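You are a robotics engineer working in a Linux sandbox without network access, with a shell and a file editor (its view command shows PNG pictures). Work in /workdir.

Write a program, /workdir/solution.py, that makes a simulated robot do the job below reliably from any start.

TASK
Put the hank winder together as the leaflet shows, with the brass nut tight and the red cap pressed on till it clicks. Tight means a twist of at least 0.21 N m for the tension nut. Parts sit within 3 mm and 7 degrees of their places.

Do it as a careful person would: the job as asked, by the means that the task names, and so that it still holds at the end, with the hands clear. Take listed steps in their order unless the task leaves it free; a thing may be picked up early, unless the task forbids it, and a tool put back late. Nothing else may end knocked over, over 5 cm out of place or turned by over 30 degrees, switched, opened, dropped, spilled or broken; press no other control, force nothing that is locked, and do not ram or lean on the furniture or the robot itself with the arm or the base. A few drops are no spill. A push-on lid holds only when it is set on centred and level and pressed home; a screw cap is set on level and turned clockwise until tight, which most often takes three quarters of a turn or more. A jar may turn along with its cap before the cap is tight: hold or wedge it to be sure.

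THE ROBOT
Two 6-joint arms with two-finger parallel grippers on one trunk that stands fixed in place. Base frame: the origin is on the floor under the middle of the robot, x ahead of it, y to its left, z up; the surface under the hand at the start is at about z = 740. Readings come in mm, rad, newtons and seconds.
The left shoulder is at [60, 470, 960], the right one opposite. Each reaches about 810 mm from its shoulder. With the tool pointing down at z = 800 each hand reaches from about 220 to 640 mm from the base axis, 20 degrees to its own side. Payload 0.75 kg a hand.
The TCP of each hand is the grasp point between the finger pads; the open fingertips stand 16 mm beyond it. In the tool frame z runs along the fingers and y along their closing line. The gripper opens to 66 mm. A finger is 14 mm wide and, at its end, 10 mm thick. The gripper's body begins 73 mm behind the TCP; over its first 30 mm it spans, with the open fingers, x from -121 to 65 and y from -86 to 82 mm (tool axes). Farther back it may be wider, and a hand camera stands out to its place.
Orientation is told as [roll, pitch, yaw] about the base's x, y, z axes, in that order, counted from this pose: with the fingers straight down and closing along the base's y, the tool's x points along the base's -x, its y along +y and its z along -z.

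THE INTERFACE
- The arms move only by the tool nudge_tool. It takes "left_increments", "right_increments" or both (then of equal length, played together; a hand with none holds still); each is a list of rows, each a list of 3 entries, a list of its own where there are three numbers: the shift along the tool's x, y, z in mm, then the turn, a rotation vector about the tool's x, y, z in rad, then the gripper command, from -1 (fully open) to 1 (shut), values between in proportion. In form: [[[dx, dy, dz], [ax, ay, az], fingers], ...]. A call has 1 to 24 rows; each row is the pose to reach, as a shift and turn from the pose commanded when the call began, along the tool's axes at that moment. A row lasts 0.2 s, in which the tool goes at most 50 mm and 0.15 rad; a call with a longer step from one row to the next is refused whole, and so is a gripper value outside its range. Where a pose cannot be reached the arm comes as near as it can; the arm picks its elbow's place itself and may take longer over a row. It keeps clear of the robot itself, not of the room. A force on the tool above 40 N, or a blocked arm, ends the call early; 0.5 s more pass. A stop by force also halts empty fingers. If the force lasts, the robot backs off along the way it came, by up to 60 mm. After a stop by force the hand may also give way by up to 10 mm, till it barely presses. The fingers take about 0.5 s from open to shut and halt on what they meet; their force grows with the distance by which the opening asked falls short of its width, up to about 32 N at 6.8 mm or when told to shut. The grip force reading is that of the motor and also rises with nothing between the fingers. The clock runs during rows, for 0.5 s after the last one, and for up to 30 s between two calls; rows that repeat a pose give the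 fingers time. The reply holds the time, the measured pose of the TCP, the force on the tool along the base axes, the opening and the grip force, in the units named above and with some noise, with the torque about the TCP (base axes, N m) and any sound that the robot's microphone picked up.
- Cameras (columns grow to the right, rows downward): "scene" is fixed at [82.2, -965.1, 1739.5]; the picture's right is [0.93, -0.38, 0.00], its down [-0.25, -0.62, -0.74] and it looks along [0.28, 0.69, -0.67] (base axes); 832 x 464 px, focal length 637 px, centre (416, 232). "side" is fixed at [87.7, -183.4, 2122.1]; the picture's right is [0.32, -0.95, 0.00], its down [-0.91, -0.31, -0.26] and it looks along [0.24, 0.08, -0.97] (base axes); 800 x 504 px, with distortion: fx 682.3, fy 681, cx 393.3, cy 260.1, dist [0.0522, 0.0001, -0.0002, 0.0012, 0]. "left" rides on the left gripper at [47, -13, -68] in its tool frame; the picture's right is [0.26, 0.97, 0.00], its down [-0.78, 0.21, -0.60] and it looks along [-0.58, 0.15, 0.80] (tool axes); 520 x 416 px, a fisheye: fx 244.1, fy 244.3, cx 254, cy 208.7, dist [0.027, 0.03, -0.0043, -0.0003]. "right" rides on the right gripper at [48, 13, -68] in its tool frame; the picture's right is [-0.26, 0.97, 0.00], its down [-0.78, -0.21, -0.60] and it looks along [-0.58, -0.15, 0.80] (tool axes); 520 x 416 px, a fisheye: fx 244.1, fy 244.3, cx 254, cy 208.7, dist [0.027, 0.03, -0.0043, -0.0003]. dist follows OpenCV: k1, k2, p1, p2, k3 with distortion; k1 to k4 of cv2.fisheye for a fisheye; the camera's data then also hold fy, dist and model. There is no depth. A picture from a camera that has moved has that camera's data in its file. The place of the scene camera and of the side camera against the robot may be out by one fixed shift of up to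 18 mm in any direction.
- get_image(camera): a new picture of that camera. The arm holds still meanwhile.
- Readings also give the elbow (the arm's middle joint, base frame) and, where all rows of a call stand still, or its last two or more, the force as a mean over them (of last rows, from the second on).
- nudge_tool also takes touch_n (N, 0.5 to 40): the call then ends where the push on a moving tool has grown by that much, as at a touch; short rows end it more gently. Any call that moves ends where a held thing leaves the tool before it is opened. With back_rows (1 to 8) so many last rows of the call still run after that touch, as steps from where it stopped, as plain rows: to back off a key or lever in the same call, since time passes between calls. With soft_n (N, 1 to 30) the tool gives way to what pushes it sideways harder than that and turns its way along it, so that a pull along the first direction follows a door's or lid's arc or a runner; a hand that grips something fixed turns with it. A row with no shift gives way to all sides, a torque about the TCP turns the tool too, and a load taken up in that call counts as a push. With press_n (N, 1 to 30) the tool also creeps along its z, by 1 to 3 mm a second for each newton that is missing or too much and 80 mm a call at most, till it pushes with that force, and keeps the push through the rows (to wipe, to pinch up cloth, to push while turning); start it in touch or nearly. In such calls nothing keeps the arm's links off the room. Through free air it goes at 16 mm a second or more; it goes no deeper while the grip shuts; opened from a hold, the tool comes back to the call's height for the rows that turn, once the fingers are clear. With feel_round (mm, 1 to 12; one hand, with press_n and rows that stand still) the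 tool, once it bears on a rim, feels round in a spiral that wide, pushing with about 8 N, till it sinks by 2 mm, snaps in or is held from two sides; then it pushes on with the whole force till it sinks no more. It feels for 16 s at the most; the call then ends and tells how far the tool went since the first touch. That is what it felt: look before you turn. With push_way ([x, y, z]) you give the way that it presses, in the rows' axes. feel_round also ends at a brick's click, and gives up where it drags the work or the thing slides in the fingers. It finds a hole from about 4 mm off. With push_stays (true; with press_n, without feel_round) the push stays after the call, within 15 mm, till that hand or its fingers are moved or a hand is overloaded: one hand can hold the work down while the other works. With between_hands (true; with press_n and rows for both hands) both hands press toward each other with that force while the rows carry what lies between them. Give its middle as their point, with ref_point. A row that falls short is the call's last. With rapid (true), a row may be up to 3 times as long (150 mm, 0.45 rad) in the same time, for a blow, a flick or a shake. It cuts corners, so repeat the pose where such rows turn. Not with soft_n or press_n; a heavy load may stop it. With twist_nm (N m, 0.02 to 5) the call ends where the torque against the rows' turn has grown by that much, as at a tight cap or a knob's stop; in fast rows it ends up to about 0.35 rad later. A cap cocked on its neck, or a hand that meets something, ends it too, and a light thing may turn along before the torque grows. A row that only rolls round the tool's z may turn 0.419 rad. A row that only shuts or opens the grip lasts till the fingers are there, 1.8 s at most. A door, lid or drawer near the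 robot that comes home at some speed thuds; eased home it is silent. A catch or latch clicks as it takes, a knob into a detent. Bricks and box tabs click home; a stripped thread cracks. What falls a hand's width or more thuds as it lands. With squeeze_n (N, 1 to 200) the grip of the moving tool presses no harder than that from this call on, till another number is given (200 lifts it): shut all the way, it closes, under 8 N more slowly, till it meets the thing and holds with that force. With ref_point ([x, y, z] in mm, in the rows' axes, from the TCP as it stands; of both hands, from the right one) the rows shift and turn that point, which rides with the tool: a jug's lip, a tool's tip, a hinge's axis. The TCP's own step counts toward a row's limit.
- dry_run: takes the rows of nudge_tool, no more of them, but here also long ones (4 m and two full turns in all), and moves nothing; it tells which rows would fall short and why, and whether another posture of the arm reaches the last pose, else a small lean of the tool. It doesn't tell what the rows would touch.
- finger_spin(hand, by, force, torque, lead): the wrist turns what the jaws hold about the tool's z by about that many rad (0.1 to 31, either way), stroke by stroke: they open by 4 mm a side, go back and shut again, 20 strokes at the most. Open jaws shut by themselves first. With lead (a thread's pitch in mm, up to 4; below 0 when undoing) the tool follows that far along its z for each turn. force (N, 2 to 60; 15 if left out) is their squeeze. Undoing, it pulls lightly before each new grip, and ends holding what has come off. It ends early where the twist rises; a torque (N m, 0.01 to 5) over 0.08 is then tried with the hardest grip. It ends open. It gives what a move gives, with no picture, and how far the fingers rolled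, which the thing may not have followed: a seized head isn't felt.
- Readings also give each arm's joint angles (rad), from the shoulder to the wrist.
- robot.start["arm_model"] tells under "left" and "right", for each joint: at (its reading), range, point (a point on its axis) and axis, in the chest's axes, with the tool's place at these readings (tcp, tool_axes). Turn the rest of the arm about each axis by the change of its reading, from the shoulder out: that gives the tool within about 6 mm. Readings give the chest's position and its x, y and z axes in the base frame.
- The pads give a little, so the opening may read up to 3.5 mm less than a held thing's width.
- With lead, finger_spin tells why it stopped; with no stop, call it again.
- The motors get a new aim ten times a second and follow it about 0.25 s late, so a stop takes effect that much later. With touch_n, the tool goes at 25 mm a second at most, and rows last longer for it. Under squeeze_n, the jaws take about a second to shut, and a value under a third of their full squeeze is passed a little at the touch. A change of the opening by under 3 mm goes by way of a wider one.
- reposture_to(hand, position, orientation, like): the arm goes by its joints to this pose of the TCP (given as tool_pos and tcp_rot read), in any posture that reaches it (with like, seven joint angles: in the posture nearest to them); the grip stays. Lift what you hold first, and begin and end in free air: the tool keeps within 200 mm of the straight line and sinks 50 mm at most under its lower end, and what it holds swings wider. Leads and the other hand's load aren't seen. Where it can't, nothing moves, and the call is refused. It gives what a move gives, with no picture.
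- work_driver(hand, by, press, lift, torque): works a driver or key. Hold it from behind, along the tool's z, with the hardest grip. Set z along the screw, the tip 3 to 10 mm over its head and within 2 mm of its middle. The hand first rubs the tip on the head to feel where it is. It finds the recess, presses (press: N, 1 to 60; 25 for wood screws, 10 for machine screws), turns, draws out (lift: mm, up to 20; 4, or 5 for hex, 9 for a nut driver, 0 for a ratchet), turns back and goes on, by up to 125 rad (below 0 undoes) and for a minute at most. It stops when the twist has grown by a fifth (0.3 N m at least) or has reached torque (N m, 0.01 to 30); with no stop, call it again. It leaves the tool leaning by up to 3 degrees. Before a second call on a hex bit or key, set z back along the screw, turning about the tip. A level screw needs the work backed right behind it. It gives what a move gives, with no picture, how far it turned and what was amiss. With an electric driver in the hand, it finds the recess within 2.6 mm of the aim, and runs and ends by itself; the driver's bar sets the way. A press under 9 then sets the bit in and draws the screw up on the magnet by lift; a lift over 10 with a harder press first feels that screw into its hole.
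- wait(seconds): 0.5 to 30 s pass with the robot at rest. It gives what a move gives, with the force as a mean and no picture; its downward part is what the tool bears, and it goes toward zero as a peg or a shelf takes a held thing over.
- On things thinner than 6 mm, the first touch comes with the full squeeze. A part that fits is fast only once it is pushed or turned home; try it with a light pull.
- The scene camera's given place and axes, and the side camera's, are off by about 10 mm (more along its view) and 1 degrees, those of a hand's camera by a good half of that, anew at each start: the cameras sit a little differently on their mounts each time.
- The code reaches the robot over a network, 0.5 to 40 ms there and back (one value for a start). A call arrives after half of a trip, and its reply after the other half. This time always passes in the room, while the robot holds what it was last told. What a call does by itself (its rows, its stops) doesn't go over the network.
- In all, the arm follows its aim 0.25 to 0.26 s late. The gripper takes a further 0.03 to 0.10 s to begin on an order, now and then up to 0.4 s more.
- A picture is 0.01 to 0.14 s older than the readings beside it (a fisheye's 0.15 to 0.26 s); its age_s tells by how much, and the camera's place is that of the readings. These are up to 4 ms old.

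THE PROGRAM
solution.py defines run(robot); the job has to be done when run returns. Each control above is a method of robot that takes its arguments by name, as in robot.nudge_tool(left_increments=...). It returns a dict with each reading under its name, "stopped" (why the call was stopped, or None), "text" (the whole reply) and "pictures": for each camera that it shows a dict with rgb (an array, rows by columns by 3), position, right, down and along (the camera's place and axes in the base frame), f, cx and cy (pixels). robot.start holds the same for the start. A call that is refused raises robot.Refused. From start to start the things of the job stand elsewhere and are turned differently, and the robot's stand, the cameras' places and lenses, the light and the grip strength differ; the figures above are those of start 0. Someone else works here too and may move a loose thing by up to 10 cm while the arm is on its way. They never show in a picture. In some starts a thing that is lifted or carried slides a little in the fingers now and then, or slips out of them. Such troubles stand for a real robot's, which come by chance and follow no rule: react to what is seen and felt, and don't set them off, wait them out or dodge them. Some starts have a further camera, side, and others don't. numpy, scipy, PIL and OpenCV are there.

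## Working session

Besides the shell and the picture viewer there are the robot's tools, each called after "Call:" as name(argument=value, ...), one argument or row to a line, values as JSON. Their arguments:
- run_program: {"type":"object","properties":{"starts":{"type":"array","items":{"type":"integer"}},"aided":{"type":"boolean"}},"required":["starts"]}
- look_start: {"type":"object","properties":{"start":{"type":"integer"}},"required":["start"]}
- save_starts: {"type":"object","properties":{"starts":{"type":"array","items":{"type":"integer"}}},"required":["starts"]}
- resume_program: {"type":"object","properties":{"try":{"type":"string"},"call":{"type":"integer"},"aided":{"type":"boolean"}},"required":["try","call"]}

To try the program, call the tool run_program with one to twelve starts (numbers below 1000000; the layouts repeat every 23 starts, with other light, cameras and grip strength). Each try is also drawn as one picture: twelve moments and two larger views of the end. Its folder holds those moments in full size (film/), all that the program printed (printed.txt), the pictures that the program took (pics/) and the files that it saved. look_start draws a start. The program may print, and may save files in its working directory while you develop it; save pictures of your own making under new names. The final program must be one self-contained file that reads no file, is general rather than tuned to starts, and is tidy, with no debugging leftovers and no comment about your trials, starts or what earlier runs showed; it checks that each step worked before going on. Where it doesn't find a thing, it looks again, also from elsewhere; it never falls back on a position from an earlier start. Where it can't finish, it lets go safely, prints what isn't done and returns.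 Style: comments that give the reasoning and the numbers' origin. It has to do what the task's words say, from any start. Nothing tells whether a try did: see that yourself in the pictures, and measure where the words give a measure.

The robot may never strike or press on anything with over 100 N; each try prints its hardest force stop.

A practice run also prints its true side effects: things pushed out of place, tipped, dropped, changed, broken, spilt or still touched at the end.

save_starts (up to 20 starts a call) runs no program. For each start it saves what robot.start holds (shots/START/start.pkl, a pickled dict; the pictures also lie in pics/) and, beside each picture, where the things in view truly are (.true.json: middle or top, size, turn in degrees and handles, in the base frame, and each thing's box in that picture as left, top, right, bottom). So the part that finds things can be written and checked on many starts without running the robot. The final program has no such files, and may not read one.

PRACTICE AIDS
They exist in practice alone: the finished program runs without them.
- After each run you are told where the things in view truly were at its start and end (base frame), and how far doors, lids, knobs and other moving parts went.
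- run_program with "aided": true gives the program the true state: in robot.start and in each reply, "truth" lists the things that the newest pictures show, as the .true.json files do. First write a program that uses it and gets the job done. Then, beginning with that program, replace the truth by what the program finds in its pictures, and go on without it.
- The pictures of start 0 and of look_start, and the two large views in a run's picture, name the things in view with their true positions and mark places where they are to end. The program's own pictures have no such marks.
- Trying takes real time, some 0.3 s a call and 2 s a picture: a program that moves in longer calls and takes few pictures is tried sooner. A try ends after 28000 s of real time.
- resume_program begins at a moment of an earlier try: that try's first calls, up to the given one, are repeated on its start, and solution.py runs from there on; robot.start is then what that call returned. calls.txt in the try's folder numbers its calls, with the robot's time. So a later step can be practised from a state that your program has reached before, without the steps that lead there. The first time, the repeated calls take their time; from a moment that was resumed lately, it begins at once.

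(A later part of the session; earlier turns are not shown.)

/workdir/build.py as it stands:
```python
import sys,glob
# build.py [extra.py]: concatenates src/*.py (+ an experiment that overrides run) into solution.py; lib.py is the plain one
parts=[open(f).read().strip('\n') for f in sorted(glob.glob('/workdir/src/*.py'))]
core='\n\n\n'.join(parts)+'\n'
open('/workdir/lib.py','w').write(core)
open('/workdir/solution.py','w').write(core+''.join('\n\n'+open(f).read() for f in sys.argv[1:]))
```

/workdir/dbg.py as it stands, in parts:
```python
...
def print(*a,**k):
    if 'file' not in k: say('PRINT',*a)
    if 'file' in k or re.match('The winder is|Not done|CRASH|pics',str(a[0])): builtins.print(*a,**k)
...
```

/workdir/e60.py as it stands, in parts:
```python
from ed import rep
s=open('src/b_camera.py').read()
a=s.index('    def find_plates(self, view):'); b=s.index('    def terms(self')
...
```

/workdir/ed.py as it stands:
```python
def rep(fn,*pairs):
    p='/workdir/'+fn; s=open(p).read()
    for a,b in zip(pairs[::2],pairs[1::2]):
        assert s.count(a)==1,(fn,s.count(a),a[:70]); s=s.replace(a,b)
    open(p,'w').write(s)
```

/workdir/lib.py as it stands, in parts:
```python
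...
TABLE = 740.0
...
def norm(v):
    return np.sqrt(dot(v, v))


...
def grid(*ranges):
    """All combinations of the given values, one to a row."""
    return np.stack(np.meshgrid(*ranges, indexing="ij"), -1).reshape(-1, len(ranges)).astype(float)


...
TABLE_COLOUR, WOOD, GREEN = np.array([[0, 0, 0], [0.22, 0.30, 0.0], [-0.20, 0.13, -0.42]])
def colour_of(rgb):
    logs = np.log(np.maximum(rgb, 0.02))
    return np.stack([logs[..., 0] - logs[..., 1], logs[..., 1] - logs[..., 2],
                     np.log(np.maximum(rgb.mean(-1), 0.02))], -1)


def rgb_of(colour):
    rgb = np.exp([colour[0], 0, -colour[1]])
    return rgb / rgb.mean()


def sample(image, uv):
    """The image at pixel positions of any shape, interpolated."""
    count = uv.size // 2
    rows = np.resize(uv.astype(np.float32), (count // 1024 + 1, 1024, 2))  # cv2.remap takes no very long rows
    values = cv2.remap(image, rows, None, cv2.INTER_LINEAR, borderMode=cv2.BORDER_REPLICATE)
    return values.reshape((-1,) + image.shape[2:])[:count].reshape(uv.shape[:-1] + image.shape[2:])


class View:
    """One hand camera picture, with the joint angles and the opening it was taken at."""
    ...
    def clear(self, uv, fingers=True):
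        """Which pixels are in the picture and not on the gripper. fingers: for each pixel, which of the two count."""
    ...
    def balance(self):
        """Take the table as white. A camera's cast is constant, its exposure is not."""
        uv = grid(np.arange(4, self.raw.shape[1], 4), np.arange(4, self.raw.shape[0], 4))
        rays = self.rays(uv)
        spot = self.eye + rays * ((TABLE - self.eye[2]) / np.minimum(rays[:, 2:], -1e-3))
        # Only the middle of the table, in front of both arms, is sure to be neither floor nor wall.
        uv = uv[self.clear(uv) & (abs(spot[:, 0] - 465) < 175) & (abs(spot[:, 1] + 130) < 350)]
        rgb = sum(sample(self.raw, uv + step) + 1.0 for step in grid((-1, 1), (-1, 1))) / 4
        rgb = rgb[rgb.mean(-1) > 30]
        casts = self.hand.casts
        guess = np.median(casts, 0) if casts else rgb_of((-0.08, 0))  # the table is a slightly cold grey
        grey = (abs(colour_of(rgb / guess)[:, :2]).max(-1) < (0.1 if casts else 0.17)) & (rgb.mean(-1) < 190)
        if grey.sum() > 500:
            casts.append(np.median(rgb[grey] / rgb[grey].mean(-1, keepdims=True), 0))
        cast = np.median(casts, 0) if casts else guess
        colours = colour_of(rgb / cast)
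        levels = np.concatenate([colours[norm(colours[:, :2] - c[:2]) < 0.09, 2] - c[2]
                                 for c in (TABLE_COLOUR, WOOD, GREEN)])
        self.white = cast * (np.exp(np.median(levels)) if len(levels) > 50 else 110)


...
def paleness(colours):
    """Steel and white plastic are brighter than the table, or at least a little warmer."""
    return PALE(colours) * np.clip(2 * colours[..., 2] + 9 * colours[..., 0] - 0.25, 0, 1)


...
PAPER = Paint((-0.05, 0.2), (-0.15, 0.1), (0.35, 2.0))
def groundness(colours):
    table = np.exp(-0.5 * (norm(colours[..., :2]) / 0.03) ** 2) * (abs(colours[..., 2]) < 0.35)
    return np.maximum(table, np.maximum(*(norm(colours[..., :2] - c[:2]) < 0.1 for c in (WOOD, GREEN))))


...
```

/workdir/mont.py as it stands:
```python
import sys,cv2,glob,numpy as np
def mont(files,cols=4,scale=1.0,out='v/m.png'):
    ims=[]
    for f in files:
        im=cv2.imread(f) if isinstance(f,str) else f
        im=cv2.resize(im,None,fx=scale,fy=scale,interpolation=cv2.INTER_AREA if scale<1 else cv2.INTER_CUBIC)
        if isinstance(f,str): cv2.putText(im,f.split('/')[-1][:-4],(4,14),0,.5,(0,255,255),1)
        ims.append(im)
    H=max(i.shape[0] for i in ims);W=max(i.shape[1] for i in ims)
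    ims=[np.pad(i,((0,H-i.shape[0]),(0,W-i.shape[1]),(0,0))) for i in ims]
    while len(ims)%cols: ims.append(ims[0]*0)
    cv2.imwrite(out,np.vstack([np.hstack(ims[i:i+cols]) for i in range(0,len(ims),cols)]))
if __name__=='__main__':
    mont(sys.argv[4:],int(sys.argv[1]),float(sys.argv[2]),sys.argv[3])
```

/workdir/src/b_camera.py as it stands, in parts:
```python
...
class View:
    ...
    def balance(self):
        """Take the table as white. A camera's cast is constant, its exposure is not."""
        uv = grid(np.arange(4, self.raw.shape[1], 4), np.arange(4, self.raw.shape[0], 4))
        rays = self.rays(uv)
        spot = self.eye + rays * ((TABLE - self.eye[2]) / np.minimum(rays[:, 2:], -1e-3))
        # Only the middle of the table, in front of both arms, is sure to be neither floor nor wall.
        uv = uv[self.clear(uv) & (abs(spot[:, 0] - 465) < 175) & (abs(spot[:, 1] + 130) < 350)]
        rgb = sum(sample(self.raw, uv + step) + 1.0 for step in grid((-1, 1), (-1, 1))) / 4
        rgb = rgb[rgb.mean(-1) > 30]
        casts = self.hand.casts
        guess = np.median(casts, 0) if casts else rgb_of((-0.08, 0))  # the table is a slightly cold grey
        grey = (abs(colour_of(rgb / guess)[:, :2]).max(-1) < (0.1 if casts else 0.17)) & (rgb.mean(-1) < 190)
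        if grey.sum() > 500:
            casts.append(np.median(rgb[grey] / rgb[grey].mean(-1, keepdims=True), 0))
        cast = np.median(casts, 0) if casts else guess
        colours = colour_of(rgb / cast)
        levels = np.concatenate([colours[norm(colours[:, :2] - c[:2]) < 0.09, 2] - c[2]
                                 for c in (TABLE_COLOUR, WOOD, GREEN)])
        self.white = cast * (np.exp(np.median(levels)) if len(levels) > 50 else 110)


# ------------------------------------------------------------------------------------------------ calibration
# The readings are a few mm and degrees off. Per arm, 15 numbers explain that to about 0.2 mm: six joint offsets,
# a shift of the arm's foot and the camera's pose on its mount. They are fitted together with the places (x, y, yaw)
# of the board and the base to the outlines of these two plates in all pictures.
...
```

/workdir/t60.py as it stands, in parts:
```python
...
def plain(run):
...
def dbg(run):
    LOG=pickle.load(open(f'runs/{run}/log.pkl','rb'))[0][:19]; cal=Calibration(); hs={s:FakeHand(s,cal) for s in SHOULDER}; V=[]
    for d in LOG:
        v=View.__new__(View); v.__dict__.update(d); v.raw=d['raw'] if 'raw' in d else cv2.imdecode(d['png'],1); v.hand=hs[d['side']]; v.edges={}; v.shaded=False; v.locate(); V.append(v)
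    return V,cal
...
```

```bash
cd /workdir && ls runs/040_start5030/pics; cat runs/040_start5030/printed.txt; cat runs/040_start5030/pics/010_left.json; python mont.py 3 1 v/m.png runs/040_start5030/pics/000_left.png runs/040_start5030/pics/000_right.png runs/040_start5030/pics/00[1-9]_right.png runs/040_start5030/pics/010_left.png runs/040_start5030/pics/021_left.png runs/040_start5030/pics/028_left.png; cat > t67.py <<'E'
from t60 import *
for run in sys.argv[1:]:
  V,cal=plain(run.split('/')[-1])
  for self in V:
        uv = grid(np.arange(4, self.raw.shape[1], 4), np.arange(4, self.raw.shape[0], 4))
        rays = self.rays(uv)
        spot = self.eye + rays * ((TABLE - self.eye[2]) / np.minimum(rays[:, 2:], -1e-3))
        uv = uv[self.clear(uv) & (abs(spot[:, 0] - 465) < 175) & (abs(spot[:, 1] + 130) < 350)]
        rgb = sum(sample(self.raw, uv + step) + 1.0 for step in grid((-1, 1), (-1, 1))) / 4
        rgb = rgb[rgb.mean(-1) > 30]
        c=colour_of(rgb)
        H,xe,ye=np.histogram2d(c[:,0],c[:,1],80,[[-.8,.8],[-.8,.8]]); H=cv2.GaussianBlur(H,(0,0),1)
        pk=np.argwhere((H==cv2.dilate(H,np.ones((5,5))))&(H>2)); o=''
        for i,j in sorted(pk,key=lambda p:-H[p[0],p[1]])[:4]:
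            m=norm(c[:,:2]-(xe[i]+.01,ye[j]+.01))<.05
            o+=f' {np.median(c[m,:2],0).round(2)} rgb {np.median(rgb[m],0).round()} n={m.sum()};'
        print(self.hand.side,len(rgb),o)
E
python t67.py 040_start5030
```

```text
000_left.json
000_left.png
000_right.json
000_right.png
000_scene.json
000_scene.png
000_side.json
000_side.png
005_right.json
005_right.png
010_left.json
010_left.png
014_left.json
014_left.png
017_left.json
017_left.png
021_left.json
021_left.png
024_left.json
024_left.png
028_left.json
028_left.png
Not done: the parts board is not to be seen. Not on the winder: cork washer, spool, cone, nut, line guide, bush, winding arm, red cap, peg, peg.
{"position": [331.1, 124.1, 1110.3], "right": [-0.2544, 0.9671, 0.0089], "down": [0.7754, 0.1985, 0.5995], "along": [0.578, 0.1595, -0.8003], "f": 244.1, "cx": 254.0, "cy": 208.7, "fy": 244.3, "dist": [0.027, 0.03, -0.0043, -0.0003], "model": "fisheye", "age_s": 0.191}right 3970  [-0.06 -0.01] rgb [142. 150. 152.] n=1655; [0.15 0.26] rgb [197. 170. 130.] n=1071; [-0.26  0.12] rgb [ 81. 105.  93.] n=271; [0.29 0.38] rgb [160. 120.  82.] n=31;
left 2848  [0.18 0.12] rgb [152. 128. 112.] n=923; [0.39 0.43] rgb [204. 139.  90.] n=1005; [-0.03  0.28] rgb [86. 89. 68.] n=140;
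left 2480  [0.18 0.12] rgb [149. 124. 110.] n=945; [0.39 0.43] rgb [209. 142.  91.] n=723; [0.24 0.19] rgb [152. 118.  98.] n=409; [-0.04  0.28] rgb [86. 89. 68.] n=84;
left 2414  [0.39 0.45] rgb [201. 136.  87.] n=1164; [0.18 0.12] rgb [158. 132. 117.] n=710; [-0.02  0.27] rgb [92. 94. 72.] n=87;
left 2030  [0.18 0.13] rgb [154. 128. 113.] n=662; [0.39 0.44] rgb [209. 142.  91.] n=665; [0.24 0.18] rgb [162. 127. 105.] n=374; [-0.03  0.27] rgb [90. 93. 71.] n=68;
left 2445  [0.18 0.12] rgb [142. 119. 105.] n=967; [0.39 0.43] rgb [208. 141.  90.] n=665; [0.25 0.2 ] rgb [138. 107.  86.] n=405; [-0.01  0.26] rgb [85. 86. 66.] n=28;
left 2572  [0.39 0.44] rgb [195. 132.  85.] n=1276; [0.18 0.12] rgb [149. 124. 110.] n=601; [-0.02  0.27] rgb [86. 88. 67.] n=108;
```

View /workdir/v/m.png

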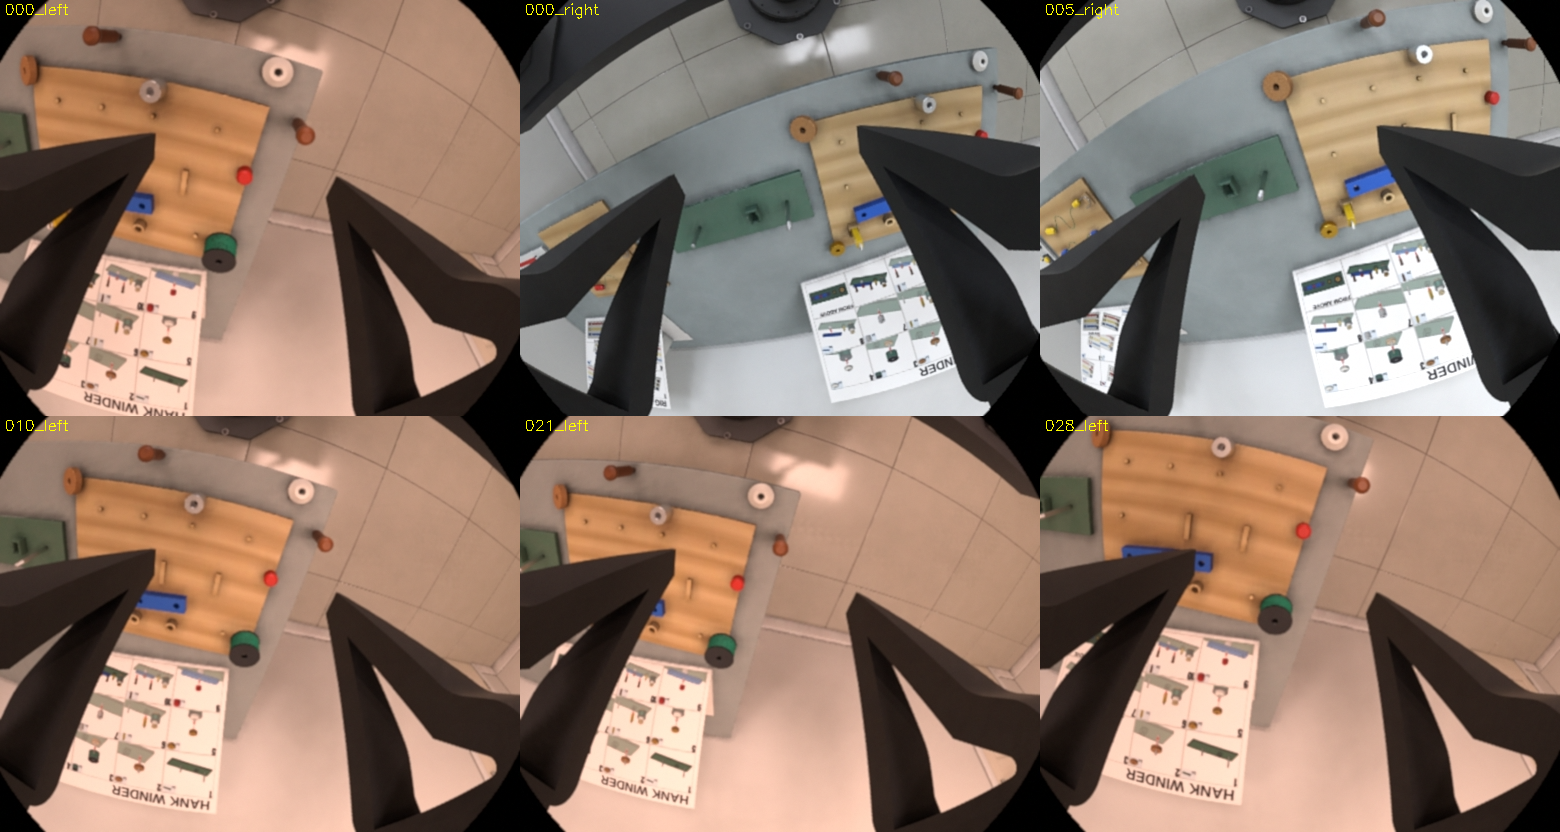

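```bash
cd /workdir && sed -n 1,175p src/c_parts.py
```

```text
# ------------------------------------------------------------------------------------------------ the parts
# A part's own frame has its origin under its middle and z upward, as it stands in the finished winder.

SMOOTH, CREASE, HOLE, SEAM = range(4)
BORE = 4.3  # radius of the holes
SHADE = np.float32(0.85)  # how much a colour counts that has the right hue but is too dark, between the fingers


class Paint:
    """Ranges of ln R/G, ln G/B and ln brightness, as measured on the parts."""

    def __init__(self, *ranges):
        self.low, self.high = np.array(ranges, np.float32).T
        self.vivid = np.any(self.low[:2] * self.high[:2] > 0)  # not a grey, as most of the background is

    def __call__(self, colours, shaded=False):
        """1 within the ranges, fading to 0 outside them. In the shade, the right hue alone counts for most of that."""
        beyond = (colours - np.clip(colours, self.low, self.high)) / np.float32([0.05, 0.07, 0.15])
        hue, brightness = np.exp(-0.5 * dot(beyond[..., :2], beyond[..., :2])), np.exp(-0.5 * beyond[..., 2] ** 2)
        return hue * np.maximum(brightness, SHADE * (shaded & (beyond[..., 2] < 0)))


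CORK = Paint((0.31, 0.55), (0.30, 0.60), (-0.9, 0.3))
YARN = Paint((-1.6, -0.45), (-0.05, 0.35), (-1.8, 0.3))
BLACK = Paint((-0.1, 0.2), (-0.2, 0.1), (-2.0, -0.5))
PALE = Paint((0.0, 0.14), (-0.07, 0.08), (-0.15, 1.2))
BRASS = Paint((0.12, 0.55), (0.65, 2.0), (-1.2, 0.7))
BLUE = Paint((-1.4, -0.06), (-1.5, -0.22), (-1.2, 0.8))
BROWN = Paint((0.36, 0.75), (0.12, 0.50), (-1.3, 0.1))
RED = Paint((0.7, 2.0), (-0.15, 0.3), (-1.3, 0.4))


def paleness(colours):
    """Steel and white plastic are brighter than the table, or at least a little warmer."""
    return PALE(colours) * np.clip(2 * colours[..., 2] + 9 * colours[..., 0] - 0.25, 0, 1)


class Shape:
    """What a part looks like: points along its edges, points on its faces, and its paint."""

    def __init__(self, name, height, paints, reversible, mirror=False):
        self.name, self.height, self.paints, self.reversible, self.mirror = name, height, paints, reversible, mirror
        self.middle = Z * height / 2
        self.edges = np.zeros((0, 17))  # point, tangent, the normals of the two faces that meet, way out, kind, paint
        self.faces = np.zeros((0, 7))  # point, normal, paint
        self.solid = None  # points all over it, closely set
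        self.discs = []  # (z, radius) of cross sections that can hide the part's own edges
        self.ring = np.zeros((0, 3))  # the line guide's white ring; it tells which end is up
        self.round = False

    def add_edge(self, points, tangents, first, second, kind, out=None, paint=0):
        columns = np.broadcast_arrays(points, tangents, first, second, first + second if out is None else out)
        self.edges = np.vstack([self.edges, np.hstack([*columns, np.tile((kind, paint), (len(points), 1))])])

    def add_face(self, points, normals, paint=0):
        columns = np.broadcast_arrays(points, normals)
        self.faces = np.vstack([self.faces, np.hstack([*columns, np.full((len(points), 1), paint)])])

    def add_hole(self, centre, normal):
        radial = spokes(14)
        self.add_edge(centre + BORE * radial, np.cross(Z, radial), normal, normal, HOLE, -radial, len(self.paints) - 1)
        return self

    def turned(self, *profile, band=None):
        """A solid of revolution, from (radius, z) corners that run from the bottom's middle to the top's.

        band: the one stretch of the profile that has the first paint, if the rest has the second.
        """
        self.round, self.profile = True, np.array(profile, float)
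        self.radius = self.profile[:, 0].max()
        steps = np.diff(self.profile, axis=0)
        normals = unit(steps[:, ::-1] * (1, -1))
        for i, (start, step, (outward, upward)) in enumerate(zip(self.profile, steps, normals)):
            paint, radial = int(band not in (None, i)), spokes(int(1.6 * start[0]) + 10)
            circle, tangents = start[0] * radial + start[1] * Z, np.cross(Z, radial)
            if i and np.linalg.det(steps[i - 1:i + 1]) > 0:
                self.add_edge(circle, tangents, normals[i - 1, 0] * radial + normals[i - 1, 1] * Z,
                              outward * radial + upward * Z, CREASE, paint=paint)
                self.discs.append(start[::-1])
            if i == band:
                self.add_edge(circle, tangents, radial, radial, SEAM, -Z)
                self.add_edge(circle + step[1] * Z, tangents, radial, radial, SEAM, Z)
            if step[1] > 5:
                self.discs += [(z, r - 0.3) for r, z in start + np.outer((0.2, 0.5, 0.8), step)]
            for r, z in start + np.outer(spaced(norm(step)), step):
                radial = spokes(int(r) + 3)
                self.add_face(r * radial + z * Z, outward * radial + upward * Z, paint)
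                if abs(step[1]) > 3:  # as on a prism of 32 faces, whose edges show only in its outline
                    radial, before, after = (spokes(32, phase) for phase in (0, -0.5, 0.5))
                    self.add_edge(r * radial + z * Z, unit(step[0] * radial + step[1] * Z),
                                  outward * before + upward * Z, outward * after + upward * Z, SMOOTH, paint=paint)
        self.solid = np.vstack([r * spokes(int(4 * r) + 4) + z * Z for start, step in zip(self.profile, steps)
                                for r, z in start + np.outer(np.linspace(0, 1, int(norm(step) / 1.5) + 2), step)])
        for (r, z), normal in ((profile[0], -Z), (profile[-1], Z)):
            if r > 0:
                self.add_hole(z * Z, normal)
        return self

    def boxed(self, *size):
        self.half = np.array(size) / 2
        self.radius = norm(self.half[:2])
        centre, axes = Z * self.half[2], np.eye(3)
        self.solid = block(-self.half, self.half, 1.5) + centre
        for k in range(3):
            along, u, v = np.roll(axes, -k, 0)
            spread = [(2 * spaced(2 * dot(self.half, axis), gap) - 1) for axis, gap in ((along, 4.5), (u, 5), (v, 5))]
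            for a, b in grid((1, -1), (1, -1)):
                points = centre + self.half * (np.outer(spread[0], along) + a * u + b * v)
                self.add_edge(points, along, a * u, b * v, CREASE)
            for a in (1, -1):
                self.add_face(centre + self.half * (grid(*spread[1:]) @ [u, v] + a * along), a * along)
        return self

    def ringed(self, z, radius):
        self.ring = spokes(12)[:, (0, 2, 1)] * radius + z * Z
        self.solid = np.vstack([self.solid, spokes(32)[:, (0, 2, 1)] * (radius + 1) + z * Z])
        return self

    def likeness(self, colours, which, shaded):
        """How well each colour matches the paint that is given for it."""
        return np.choose(which.astype(int), [paint(colours, shaded) for paint in self.paints])

    def shows_paint(self, sight, normals):
        """Seen at a flat angle, any face mirrors the room. Polished steel is pale only where it mirrors the ceiling."""
        facing = dot(sight, normals)
        return 2 * facing * normals[..., 2] - sight[..., 2] > 0.2 if self.mirror else facing > 0.3

    def unhidden(self, points, eyes):
        """Which of the part's points no cross section of its own hides from the eyes; all in its frame."""
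        shown = np.ones(points.shape[:-1], bool)
        sight = eyes - points
        for z, radius in self.discs:
            share = (z - points[..., 2]) / (sight[..., 2] + 1e-9)
            shown &= (share < 1e-3) | (norm((points + share[..., None] * sight)[..., :2]) > radius)
        return shown


def spokes(count, phase=0.0):
    return about(Z, (np.arange(count) + phase) * 2 * np.pi / count)[:, :3, 0]


def spaced(length, gap=4.0):
    count = max(1, round(length / gap))
    return (np.arange(count) + 0.5) / count


WASHER = Shape("cork washer", 12, [CORK], True).turned((BORE, 0), (21, 0), (21, 12), (BORE, 12))
SPOOL = Shape("spool", 40, [YARN, BLACK], True).turned((BORE, 0), (27.8, 0), (27.8, 3), (27.2, 3), (27.2, 37),
                                                       (27.8, 37), (27.8, 40), (BORE, 40), band=3)
CONE = Shape("cone", 16, [PALE], False).turned((BORE, 0), (18, 0), (18, 9), (10, 16), (BORE, 16))
NUT = Shape("nut", 19, [BRASS], False).turned((BORE, 0), (7.6, 0), (7.6, 6), (15.8, 6), (15.8, 18.7), (BORE, 18.7))
GUIDE = Shape("line guide", 52, [BRASS], False).boxed(18, 12, 52).ringed(59, 6)
BUSH = Shape("bush", 28, [PALE], True, mirror=True).turned((BORE, 0), (13, 0), (13, 28), (BORE, 28))
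# The winding arm shows its three holes only until the cap and the pegs are on; then it is a plain bar.
ARM, BAR = (Shape("winding arm", 16, [BLUE], True).boxed(160, 28, 16) for _ in range(2))
CAP = Shape("red cap", 19, [RED], False).turned((BORE, 0), (10.8, 0), (10.8, 15.3), (7.7, 18.8), (0, 18.8))
PEG = Shape("peg", 67, [BROWN], False).turned((0, 0), (4.6, 0), (4.6, 14.3), (7.8, 14.3), (7.8, 55), (10.3, 57.6),
                                              (10.3, 63.5), (6, 67), (0, 67))
PIN_LENGTH = 14.0
PEG_HOLE = 65.0  # from the arm's middle hole
for hole_x in (-PEG_HOLE, 0, PEG_HOLE):
    ARM.add_hole(hole_x * X, -Z).add_hole(hole_x * X + ARM.height * Z, Z)


def spins(shape):
    """The turns about its axis that leave a part as it was."""
    return about(Z, np.arange(0, 360, 10 if shape.round else 180) * DEG)


def slid(shape, T):
    """The pose T and, for the winding arm, others along its length, since any stretch of it looks like another."""
    return T @ at(np.outer(np.arange(-6, 7) * PEG_HOLE / 5 if shape is ARM else [0], X))


def flipped(shape, T):
```

Call:
save_starts(
  starts=[7000,7001,7002,7003,7004,7005,7006,7007,7008,7009,7010,7011,7012,7013,7014,7015,7016,7017,7018,7019],
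)

```text
shots/7000: start.pkl, pics/000_scene.true.json, pics/000_right.true.json, pics/000_left.true.json, pics/000_side.true.json
shots/7001: start.pkl, pics/000_scene.true.json, pics/000_right.true.json, pics/000_left.true.json, pics/000_side.true.json
shots/7002: start.pkl, pics/000_scene.true.json, pics/000_right.true.json, pics/000_left.true.json, pics/000_side.true.json
shots/7003: start.pkl, pics/000_scene.true.json, pics/000_right.true.json, pics/000_left.true.json, pics/000_side.true.json
shots/7004: start.pkl, pics/000_scene.true.json, pics/000_right.true.json, pics/000_left.true.json, pics/000_side.true.json
shots/7005: start.pkl, pics/000_scene.true.json, pics/000_right.true.json, pics/000_left.true.json, pics/000_side.true.json
shots/7006: start.pkl, pics/000_scene.true.json, pics/000_right.true.json, pics/000_left.true.json, pics/000_side.true.json
shots/7007: start.pkl, pics/000_scene.true.json, pics/000_right.true.json, pics/000_left.true.json, pics/000_side.true.json
shots/7008: start.pkl, pics/000_scene.true.json, pics/000_right.true.json, pics/000_left.true.json, pics/000_side.true.json
shots/7009: start.pkl, pics/000_scene.true.json, pics/000_right.true.json, pics/000_left.true.json, pics/000_side.true.json
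shots/7010: start.pkl, pics/000_scene.true.json, pics/000_right.true.json, pics/000_left.true.json, pics/000_side.true.json
shots/7011: start.pkl, pics/000_scene.true.json, pics/000_right.true.json, pics/000_left.true.json, pics/000_side.true.json
shots/7012: start.pkl, pics/000_scene.true.json, pics/000_right.true.json, pics/000_left.true.json, pics/000_side.true.json
shots/7013: start.pkl, pics/000_scene.true.json, pics/000_right.true.json, pics/000_left.true.json, pics/000_side.true.json
shots/7014: start.pkl, pics/000_scene.true.json, pics/000_right.true.json, pics/000_left.true.json, pics/000_side.true.json
shots/7015: start.pkl, pics/000_scene.true.json, pics/000_right.true.json, pics/000_left.true.json, pics/000_side.true.json
shots/7016: start.pkl, pics/000_scene.true.json, pics/000_right.true.json, pics/000_left.true.json, pics/000_side.true.json
shots/7017: start.pkl, pics/000_scene.true.json, pics/000_right.true.json, pics/000_left.true.json, pics/000_side.true.json
shots/7018: start.pkl, pics/000_scene.true.json, pics/000_right.true.json, pics/000_left.true.json, pics/000_side.true.json
shots/7019: start.pkl, pics/000_scene.true.json, pics/000_right.true.json, pics/000_left.true.json, pics/000_side.true.json
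```

```bash
cd /workdir && cat > e66.py <<'E'
from ed import rep
rep('src/b_camera.py',
'''def sample(image, uv):''',
'''def rough_cast(rgb):
    """The cast under which many of these pixels have the table's hue, many the board's and many the base's."""
    hues, casts = colour_of(rgb[::5])[:, :2], grid(*[np.arange(-0.6, 0.6, 0.02)] * 2)
    counts = [5 + (norm(hues - casts[:, None] - c[:2]) < 0.05).sum(1) for c in (TABLE_COLOUR, WOOD, GREEN)]
    return rgb_of(casts[np.prod(counts, 0).argmax()])


def sample(image, uv):''',
'''        guess = np.median(casts, 0) if casts else rgb_of((-0.08, 0))  # the table is a slightly cold grey
        grey = (abs(colour_of(rgb / guess)[:, :2]).max(-1) < (0.1 if casts else 0.17)) & (rgb.mean(-1) < 190)
''',
'''        guess = np.median(casts, 0) if casts else rough_cast(rgb)
        grey = (abs(colour_of(rgb / guess)[:, :2]).max(-1) < 0.1) & (rgb.mean(-1) < 190)
''')
E
cp lib.py lib_old.py; python e66.py && python build.py && cat > t68.py <<'E'
from t60 import *
import lib_old
def pix(self):
        uv = grid(np.arange(4, self.raw.shape[1], 4), np.arange(4, self.raw.shape[0], 4))
        rays = self.rays(uv)
        spot = self.eye + rays * ((TABLE - self.eye[2]) / np.minimum(rays[:, 2:], -1e-3))
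        uv = uv[self.clear(uv) & (abs(spot[:, 0] - 465) < 175) & (abs(spot[:, 1] + 130) < 350)]
        rgb = sum(sample(self.raw, uv + step) + 1.0 for step in grid((-1, 1), (-1, 1))) / 4
        return rgb[rgb.mean(-1) > 30]
def one(run):
    run=run.split('/')[-1]
    try: V,cal=dbg(run) if os.path.exists(f'runs/{run}/log.pkl') else plain(run)
    except Exception as e: return None
    out=[]
    for side in('right','left'):
        W=[v for v in V if v.hand.side==side and v.width>60]
        if not W: continue
        h=W[0].hand; h.casts=[]
        for v in W: lib_old.View.balance(v)
        old=colour_of(np.median(h.casts,0))[:2] if h.casts else np.full(2,np.nan)
        h.casts=[]; n=0
        for v in W:
            if not h.casts: n+=1
            v.balance()
        new=colour_of(np.median(h.casts,0))[:2] if h.casts else np.full(2,np.nan)
        r=colour_of(rough_cast(pix(W[0])))[:2]
        out.append((run,side,old,new,r,n,W[0].white.mean(),[(v.raw>=253).any(-1).mean() for v in W[:1]][0]))
    return out
if __name__=='__main__':
    from multiprocessing import Pool
    R=[r for o in Pool(3).map(one,sys.argv[1:]) if o for r in o]
    print(len(R))
    for r in R:
        if not norm(r[2]-r[3])<.004 or norm(r[4]-r[3])>.04 or r[5]>1: print(*r)
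    N=np.array([r[3] for r in R]); print('cast pct',np.nanpercentile(N,[0,1,5,50,95,99,100],axis=0).T)
    print('level',np.percentile([r[6] for r in R],[0,1,5,50,95,99,100]),'clipped',np.percentile([r[7] for r in R],[50,90,95,99,100]))
E
nproc; time OMP_NUM_THREADS=1 python t68.py runs/0{17,18,19,23,24,25,26,27,28,29,31,32,33,34,35,36,39,40}_*
```

```text
2
430
017_start17 left [-0.05  0.  ] [-0.05  0.  ] [-0.04  0.02] 4 104.74456278742512 0.0
024_start53 left [-0.09 -0.02] [-0.09 -0.02] [-0.08  0.  ] 5 116.31357506481636 0.0032359467455621302
024_start63 left [-0.1   0.01] [-0.1   0.01] [-0.1   0.02] 4 91.09533276653688 0.0
025_start86 left [-0.08 -0.03] [-0.08 -0.03] [-0.08 -0.02] 6 127.41334988664643 7.396449704142012e-05
034_start2997 left [-0.15 -0.02] [-0.15 -0.02] [-0.12 -0.02] 2 109.20810551450522 0.0
040_start5030 left [nan nan] [0.18 0.12] [0.18 0.14] 1 133.56943058226372 0.05961538461538462
cast pct [[-0.18 -0.15 -0.13 -0.07 -0.01  0.02  0.18]
 [-0.11 -0.09 -0.07 -0.    0.05  0.07  0.12]]
level [ 75.83  85.18  93.32 116.65 147.84 161.11 187.68] clipped [0.   0.03 0.07 0.12 0.16]
real	2m14.564s
user	3m50.419s
sys	0m24.513s
```

```bash
cd /workdir && python t60.py 1 runs/040_start5030; cat > t69.py <<'E'
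from t60 import *
V,cal=plain('040_start5030'); ims=[]
for v in (V[0],V[1],V[4]):
    uv=grid(np.arange(520),np.arange(416)).reshape(520,416,2).transpose(1,0,2)
    rgb=v.rgb(uv); c=colour_of(rgb)
    cv2.imwrite(f'v/b{len(ims)}.png',np.clip(rgb[...,::-1]*120,0,255).astype(np.uint8))
    cv2.imwrite(f'v/c{len(ims)}.png',(np.dstack([PAPER(c),paleness(c),groundness(c)])*255).astype(np.uint8)); ims.append(1)
    print(v.white, np.median(v.raw[(v.raw[...,0]>250)],0))
E
python t69.py; python mont.py 3 1 v/m.png v/b0.png v/b1.png v/b2.png v/c0.png v/c1.png v/c2.png
```

```text
start5030 L16 k1 base [22 16 51  4] board [27 30 53 19] 131/93 129/41 first [-13.   4.] end [-11.  -2.] rel [ 16. 352.] unlocked 0
[147.28 155.26 157.47] [255. 255. 255.]
[156.29 129.83 114.59] [255. 222. 198.]
[157.75 131.06 115.68] [255. 218. 194.]
```

View /workdir/v/m.png

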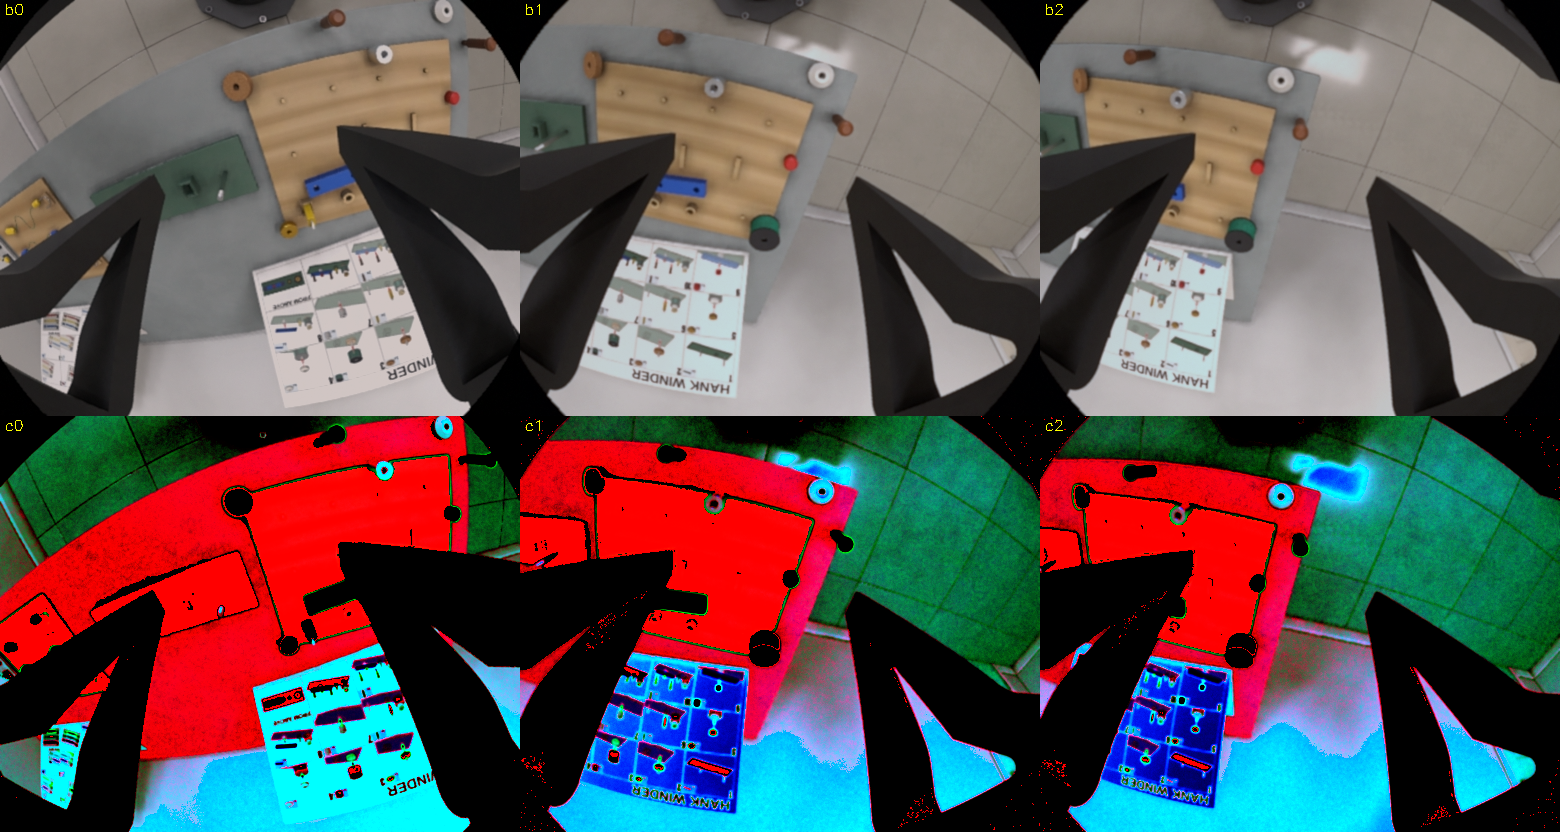

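```bash
cd /workdir && cat > e67.py <<'E'
from ed import rep
rep('src/b_camera.py',
'''        self.white = cast * (np.exp(np.median(levels)) if len(levels) > 50 else 110)
''',
'''        self.white = cast * (np.exp(np.median(levels)) if len(levels) > 50 else 110)
        # Where the strongest channel is cut off, the others are cut off to match, so that white things stay white.
        ceiling = cast * rgb_of((0.07, 0))  # the table is this much colder than the leaflet's paper
        cut = self.raw[..., [ceiling.argmax()]] > 250
        self.raw = np.where(cut, np.minimum(self.raw, 255 * ceiling / ceiling.max()).round(), self.raw).astype(np.uint8)
''')
E
python e67.py && python build.py && python t69.py; python t60.py 1 runs/040_start5030 runs/040_start5026; awk 'length>120' solution.py; ls runs/040_start5028; for s in 5028 5034; do cat runs/040_start$s/printed.txt; grep -n -i -B3 -A3 "force" runs/040_start$s/calls.txt | cut -c1-260 | head -40; done
```

```text
[147.28 155.26 157.47] [255. 251. 254.]
[156.29 129.83 114.59] [255. 197. 174.]
[157.75 131.06 115.68] [255. 198. 174.]
start5030 L16 k1 base [22 16 51  4] board [27 30 53 19] 131/93 129/41 first [-13.   4.] end [-11.  -2.] rel [ 16. 352.] unlocked 0
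start5026 L12 k1 base [47 16 51 16] board [28 37 56 26] 126/130 145/66 first [-3. -5.] end [3. 2.] rel [ 29. 357.] unlocked 0
calls.txt
film
film.png
pics
printed.txt
solution.py
The bush: not where it was: bush.
The winder is put together.
The cone: the fingers are held up.
The winder is put together.
```

```bash
cd /workdir && head -5 runs/040_start5028/calls.txt | cut -c1-300; for s in 5028 5034; do wc -l runs/040_start$s/calls.txt; grep -n -i "stop" runs/040_start$s/calls.txt | cut -c1-200 | head -30; done; sed -n 1,260p src/d_hand.py
```

```text
1 3.0 s nudge_tool
2 4.7 s nudge_tool
3 5.7 s wait
4 5.7 s get_image
5 9.9 s nudge_tool
1010 runs/040_start5028/calls.txt
1008 runs/040_start5034/calls.txt
# ------------------------------------------------------------------------------------------------ the hands

def friction_band(q):
    """Middle and half width of the range of (command - angle) in which each joint sticks.

    Measured by driving the joints to and fro. The shoulder's grows with the arm's weight, so with its reach.
    """
    lever = 306 * np.sin(q[1] + 0.196) + FOREARM * np.sin(q[1] + q[2])
    middle = np.array([0, 0.5 - 0.0022 * lever, -0.35, 0, -0.15, 0])
    half = np.array([0.14, 0.62 + 0.001 * lever, 0.45, 0.05, 0.18, 0.13])
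    return middle * DEG, half * DEG


class Load:
    """A part in the fingers, and its pose in tool axes. It stands in for the grasp as that has turned out."""

    def __init__(self, part, grasp, tool):
        self.part, self.opening, self.width = part, grasp.opening, grasp.width
        self.origin, self.pose = tool @ inv(grasp.tool), inv(grasp.tool)

    @property
    def tool(self):
        return inv(self.pose)


class Hand:
    """One arm. Its joints are springs with dry friction; the readings tell exactly where they have got to."""

    def __init__(self, robot, side, calibration, sounds):
        self.robot, self.side, self.calibration, self.sounds = robot, side, calibration, sounds
        self.slots = slice(0, 15) if side == "left" else slice(15, 30)
        self.casts = []
        self.note(robot.start)
        self.lead = friction_band(self.q)[0]  # how far each joint's command is believed to be ahead of its angle
        self.ways = np.zeros(6)  # which way each joint went when that was last known
        self.friction = np.ones(6)  # this arm's bands against the usual ones; learnt as it goes
        self.opening = OPEN
        self.load = None

    def note(self, reading):
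        self.reading = reading
        self.q = inverse(self.side, read_pose(reading, self.side))
        self.width = reading[self.side + "_width"]
        self.listen(reading)

    def listen(self, reply):
        self.sounds += " ".join(re.findall(r"heard:(.*)", reply.get("text", ""))).replace(",", " ").split()

    def tool_at(self, q):
        error = self.calibration.state[self.slots]
        return at(error[6:9]) @ forward(self.side, q + error[:6])

    def joints_for(self, T, least_elbow=STRAIGHTEST):
        error = self.calibration.state[self.slots]
        return inverse(self.side, at(-error[6:9]) @ T, least_elbow + error[2]) - error[:6]

    @property
    def tool(self):
        return self.tool_at(self.q)

    @property
    def holding(self):
        return self.load is not None and self.width > self.load.width - 6

    @property
    def slack(self):
        """A resting shoulder sticks till its command has gone on by up to 0.45 degrees: so many mm at the tool."""
        return 0.45 * DEG * max(norm((place_of(self.tool) - SHOULDER[self.side])[:2]), 400)

    @property
    def bearing(self):
        """Whether something pushes the tool up; on a free way down, the joints' friction reads as about 5 N."""
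        return self.reading[self.side + "_ft_force"][2] > 5.5

    def band(self, q):
        middle, half = friction_band(q)
        return middle, half * self.friction

    def send(self, steps, **options):
        """One call, from poses relative to the last command. False if it was stopped."""
        rows = [[place_of(step).tolist(), turn_of(step).tolist(), 1 - 2 * self.opening / OPEN] for step in steps]
        try:
            self.note(self.robot.nudge_tool(**{self.side + "_increments": rows}, **options))
        except self.robot.Refused as refusal:
            raise Trouble(f"a move was refused ({refusal})") from None
        if self.reading["stopped"]:  # the command is then the measured pose
            self.lead, self.ways = np.zeros((2, 6))
        return not self.reading["stopped"]

    def commands(self, path):
        """Commands for the rows of path, and the way that each joint goes last. Each leads by its friction."""
        middle, half = self.band(self.q)
        angles, ways, commands = self.q, 0, [self.q + self.lead]
        wanted = self.q + np.clip(self.lead, middle - half, middle + half)
        for q in path:
            middle, half = self.band(q)
            moves = abs(q - angles) > 0.025 * DEG
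            ways = np.where(moves, np.sign(q - angles), ways)
            wanted = np.where(moves, q + middle + ways * half, wanted)
            angles = np.where(moves, q, angles)
            # Where a joint turns back its command leaps, and a row may take only 50 mm and 0.15 rad.
            step = inv(forward(self.side, commands[-1])) @ forward(self.side, wanted)
            excess = max(1, norm(place_of(step)) / 45, norm(turn_of(step)) / 0.135)
            commands.append(commands[-1] + (wanted - commands[-1]) / excess)
        return np.array(commands), ways

    def learn(self, before, ways):
        """After a move through free air: a joint that has turned back shows how wide its band is."""
        middle, half = self.band(self.q)
        if norm(self.q - before) < 0.15:
            excess = ways * (self.lead - middle) / half - 1
            learnt = self.friction * (1 + (ways * self.ways < 0) * np.clip(0.25 * excess, -0.15, 0.15))
            self.friction = np.clip(learnt, 0.5, 1.8)
            middle, half = self.band(self.q)
        # A joint that has moved trails at the band's edge; one that has not is somewhere within the band.
        moved = (ways != 0) & (abs(self.q - before) > 0.06 * DEG)
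        self.lead = np.where(moved, middle + ways * half, np.clip(self.lead, middle - half, middle + half))
        self.ways = np.where(moved, ways, self.ways)

    def play(self, path, pressing=False, **options):
        """Take the joints through the rows of path. False if something has stopped them.

        pressing: the tool may be held up. It then pushes with 1 to 2 N for each mm that it falls short, and the
        next call takes that push off again.
        """
        path, stops = list(path), 0
        while path:
            before, rows, path = self.q, path[:24], path[24:]
            commands, ways = self.commands(rows)
            poses = forward(self.side, commands)
            arrived = self.send(inv(poses[0]) @ poses[1:], **options)
            if arrived:
                self.lead = commands[-1] - self.q
                if not pressing:
                    self.learn(before, ways)
            if self.load and not self.holding:
                raise Trouble("it is not between the fingers")
            if not arrived:
                stops += 1
                if self.q[2] > STRETCHED or stops > 2:
                    return False
                path = rows[norm(np.array(rows) - self.q).argmin():] + rows[-1:] + path
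        return True

    def line(self, goal, pace, start=None, least_elbow=STRAIGHTEST):
        """Joint rows that take the wrist straight to a tool pose, gently at both ends; pace is in mm a row."""
        q = np.array([self.q if start is None else self.joints_for(start), self.joints_for(goal)])
        ends = self.tool_at(q)
        wrists = place_of(ends) - WRIST_TO_TCP * axis_of(ends)
        length = max(norm(wrists[1] - wrists[0]) + WRIST_TO_TCP * angle(*axis_of(ends)),
                     280 * abs(q[1] - q[0])[3:].sum())  # so the wrist's joints turn by under 0.1 rad a row
        count = int(length / pace) + 3
        speeds = np.minimum(np.minimum(np.arange(count) + 1, count - np.arange(count)), 3)
        shares = (np.cumsum(speeds) / speeds.sum())[:, None]
        poses = self.tool_at(q[0] + shares * (q[1] - q[0]))
        poses[:, :3, 3] = wrists[0] + shares * (wrists[1] - wrists[0]) + WRIST_TO_TCP * axis_of(poses)
        return self.joints_for(poses, least_elbow)

    def go(self, goal, pace=8.0, **options):
        path = self.line(goal, pace)
        return self.play([*path, path[-1]], **options)

    def miss(self, goal, point):
        """How far a point that rides with the tool is from where it would be with the tool at goal."""
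        return apply(self.tool, point) - apply(goal, point)

    def steer(self, goal, point, sink, **options):
        """A small move that puts point where goal has it; sideways only, unless it is to sink.

        Turning back, the shoulder and the elbow miss by some mm. So the elbow rests and the shoulder only ever sinks,
        while the waist and the wrist, which have little friction, make up the rest with a lean of under a degree.
        """
        def error(q):
            T = self.tool_at(q)
            return np.r_[(apply(goal, point) - apply(T, point)) * (1, 1, sink), 25 * turn_of(goal @ inv(T))]

        q, joints = self.q, np.eye(6)[[0, 1, 3, 4, 5] if sink else [0, 3, 4, 5]]
        for _ in range(2):
            slopes = np.array([error(q) - error(q + 1e-3 * joint) for joint in joints]) / 1e-3
            q = q + np.linalg.solve(slopes @ slopes.T + 50 * np.eye(len(joints)), slopes @ error(q)) @ joints
        return self.play([q] * 2, **options)

    def settle(self, goal, point, tolerance):
        """In free air, from above: correct until point is within tolerance of its goal sideways, and not above it."""
        for _ in range(6):
            miss = self.miss(goal, point)
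            if norm(miss[:2]) > 4 or miss[2] > 12:
                self.go(at(max(miss[2] - 12, min(miss[2], 4)) * Z) @ goal)
            elif miss[2] > 1.2 or norm(miss[:2]) > tolerance:
                self.steer(goal, point, miss[2] > 1.2)
            else:
                break

    def lower(self, goal, point, step, way=Z):
        """Go down to goal step by step, or until the tool is held up. Gives the height that is left.

        In long steps the elbow joins in, which makes them less exact.
        """
        left, long = self.miss(goal, point)[2], step > 5
        for height in [*np.linspace(left, 0, max(int(np.ceil(left / step)), 0) + 1)[1:], -2]:
            if height < 0 and (long or left < 1.8 or self.bearing):
                break  # the step beyond the goal is only for a shoulder that still sticks
            aim = at(height / way[2] * way) @ goal
            arrived = self.go(aim, 5, pressing=True) if long else self.steer(aim, point, True, pressing=True)
            left = self.miss(goal, point)[2]
            if left > height + self.slack * (1 if self.bearing else 2) + 4 * long or not arrived:
                break
        return left

    def roll(self, turn, step, **options):
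        """Turn the last joint alone, by step a row; all else keeps its command."""
        command = self.q + self.lead + turn * np.eye(6)[5]
        arrived = self.send(about(Z, np.linspace(0, turn, int(abs(turn) / step) + 2)[1:]), **options)
        if arrived:
            self.lead = command - self.q
        return arrived

    def grip(self, opening, **options):
        self.opening = opening
        self.play([self.q] * 3, **options)

    def look(self):
        """A picture is up to 0.26 s old, so the arm first gets time to settle."""
        self.note(self.robot.wait(seconds=0.5))
        reply = self.robot.get_image(camera=self.side)
        self.listen(reply)
        view = View(self, reply["pictures"][self.side])
        view.balance()
        return view
```

```bash
cd /workdir && cp -r src bak/src_041 && python build.py dbg.py && df -h /workdir | tail -1 && du -sh runs
```

```text
/dev/vda        252G   11G   71G  13% /
8.4G	runs
```

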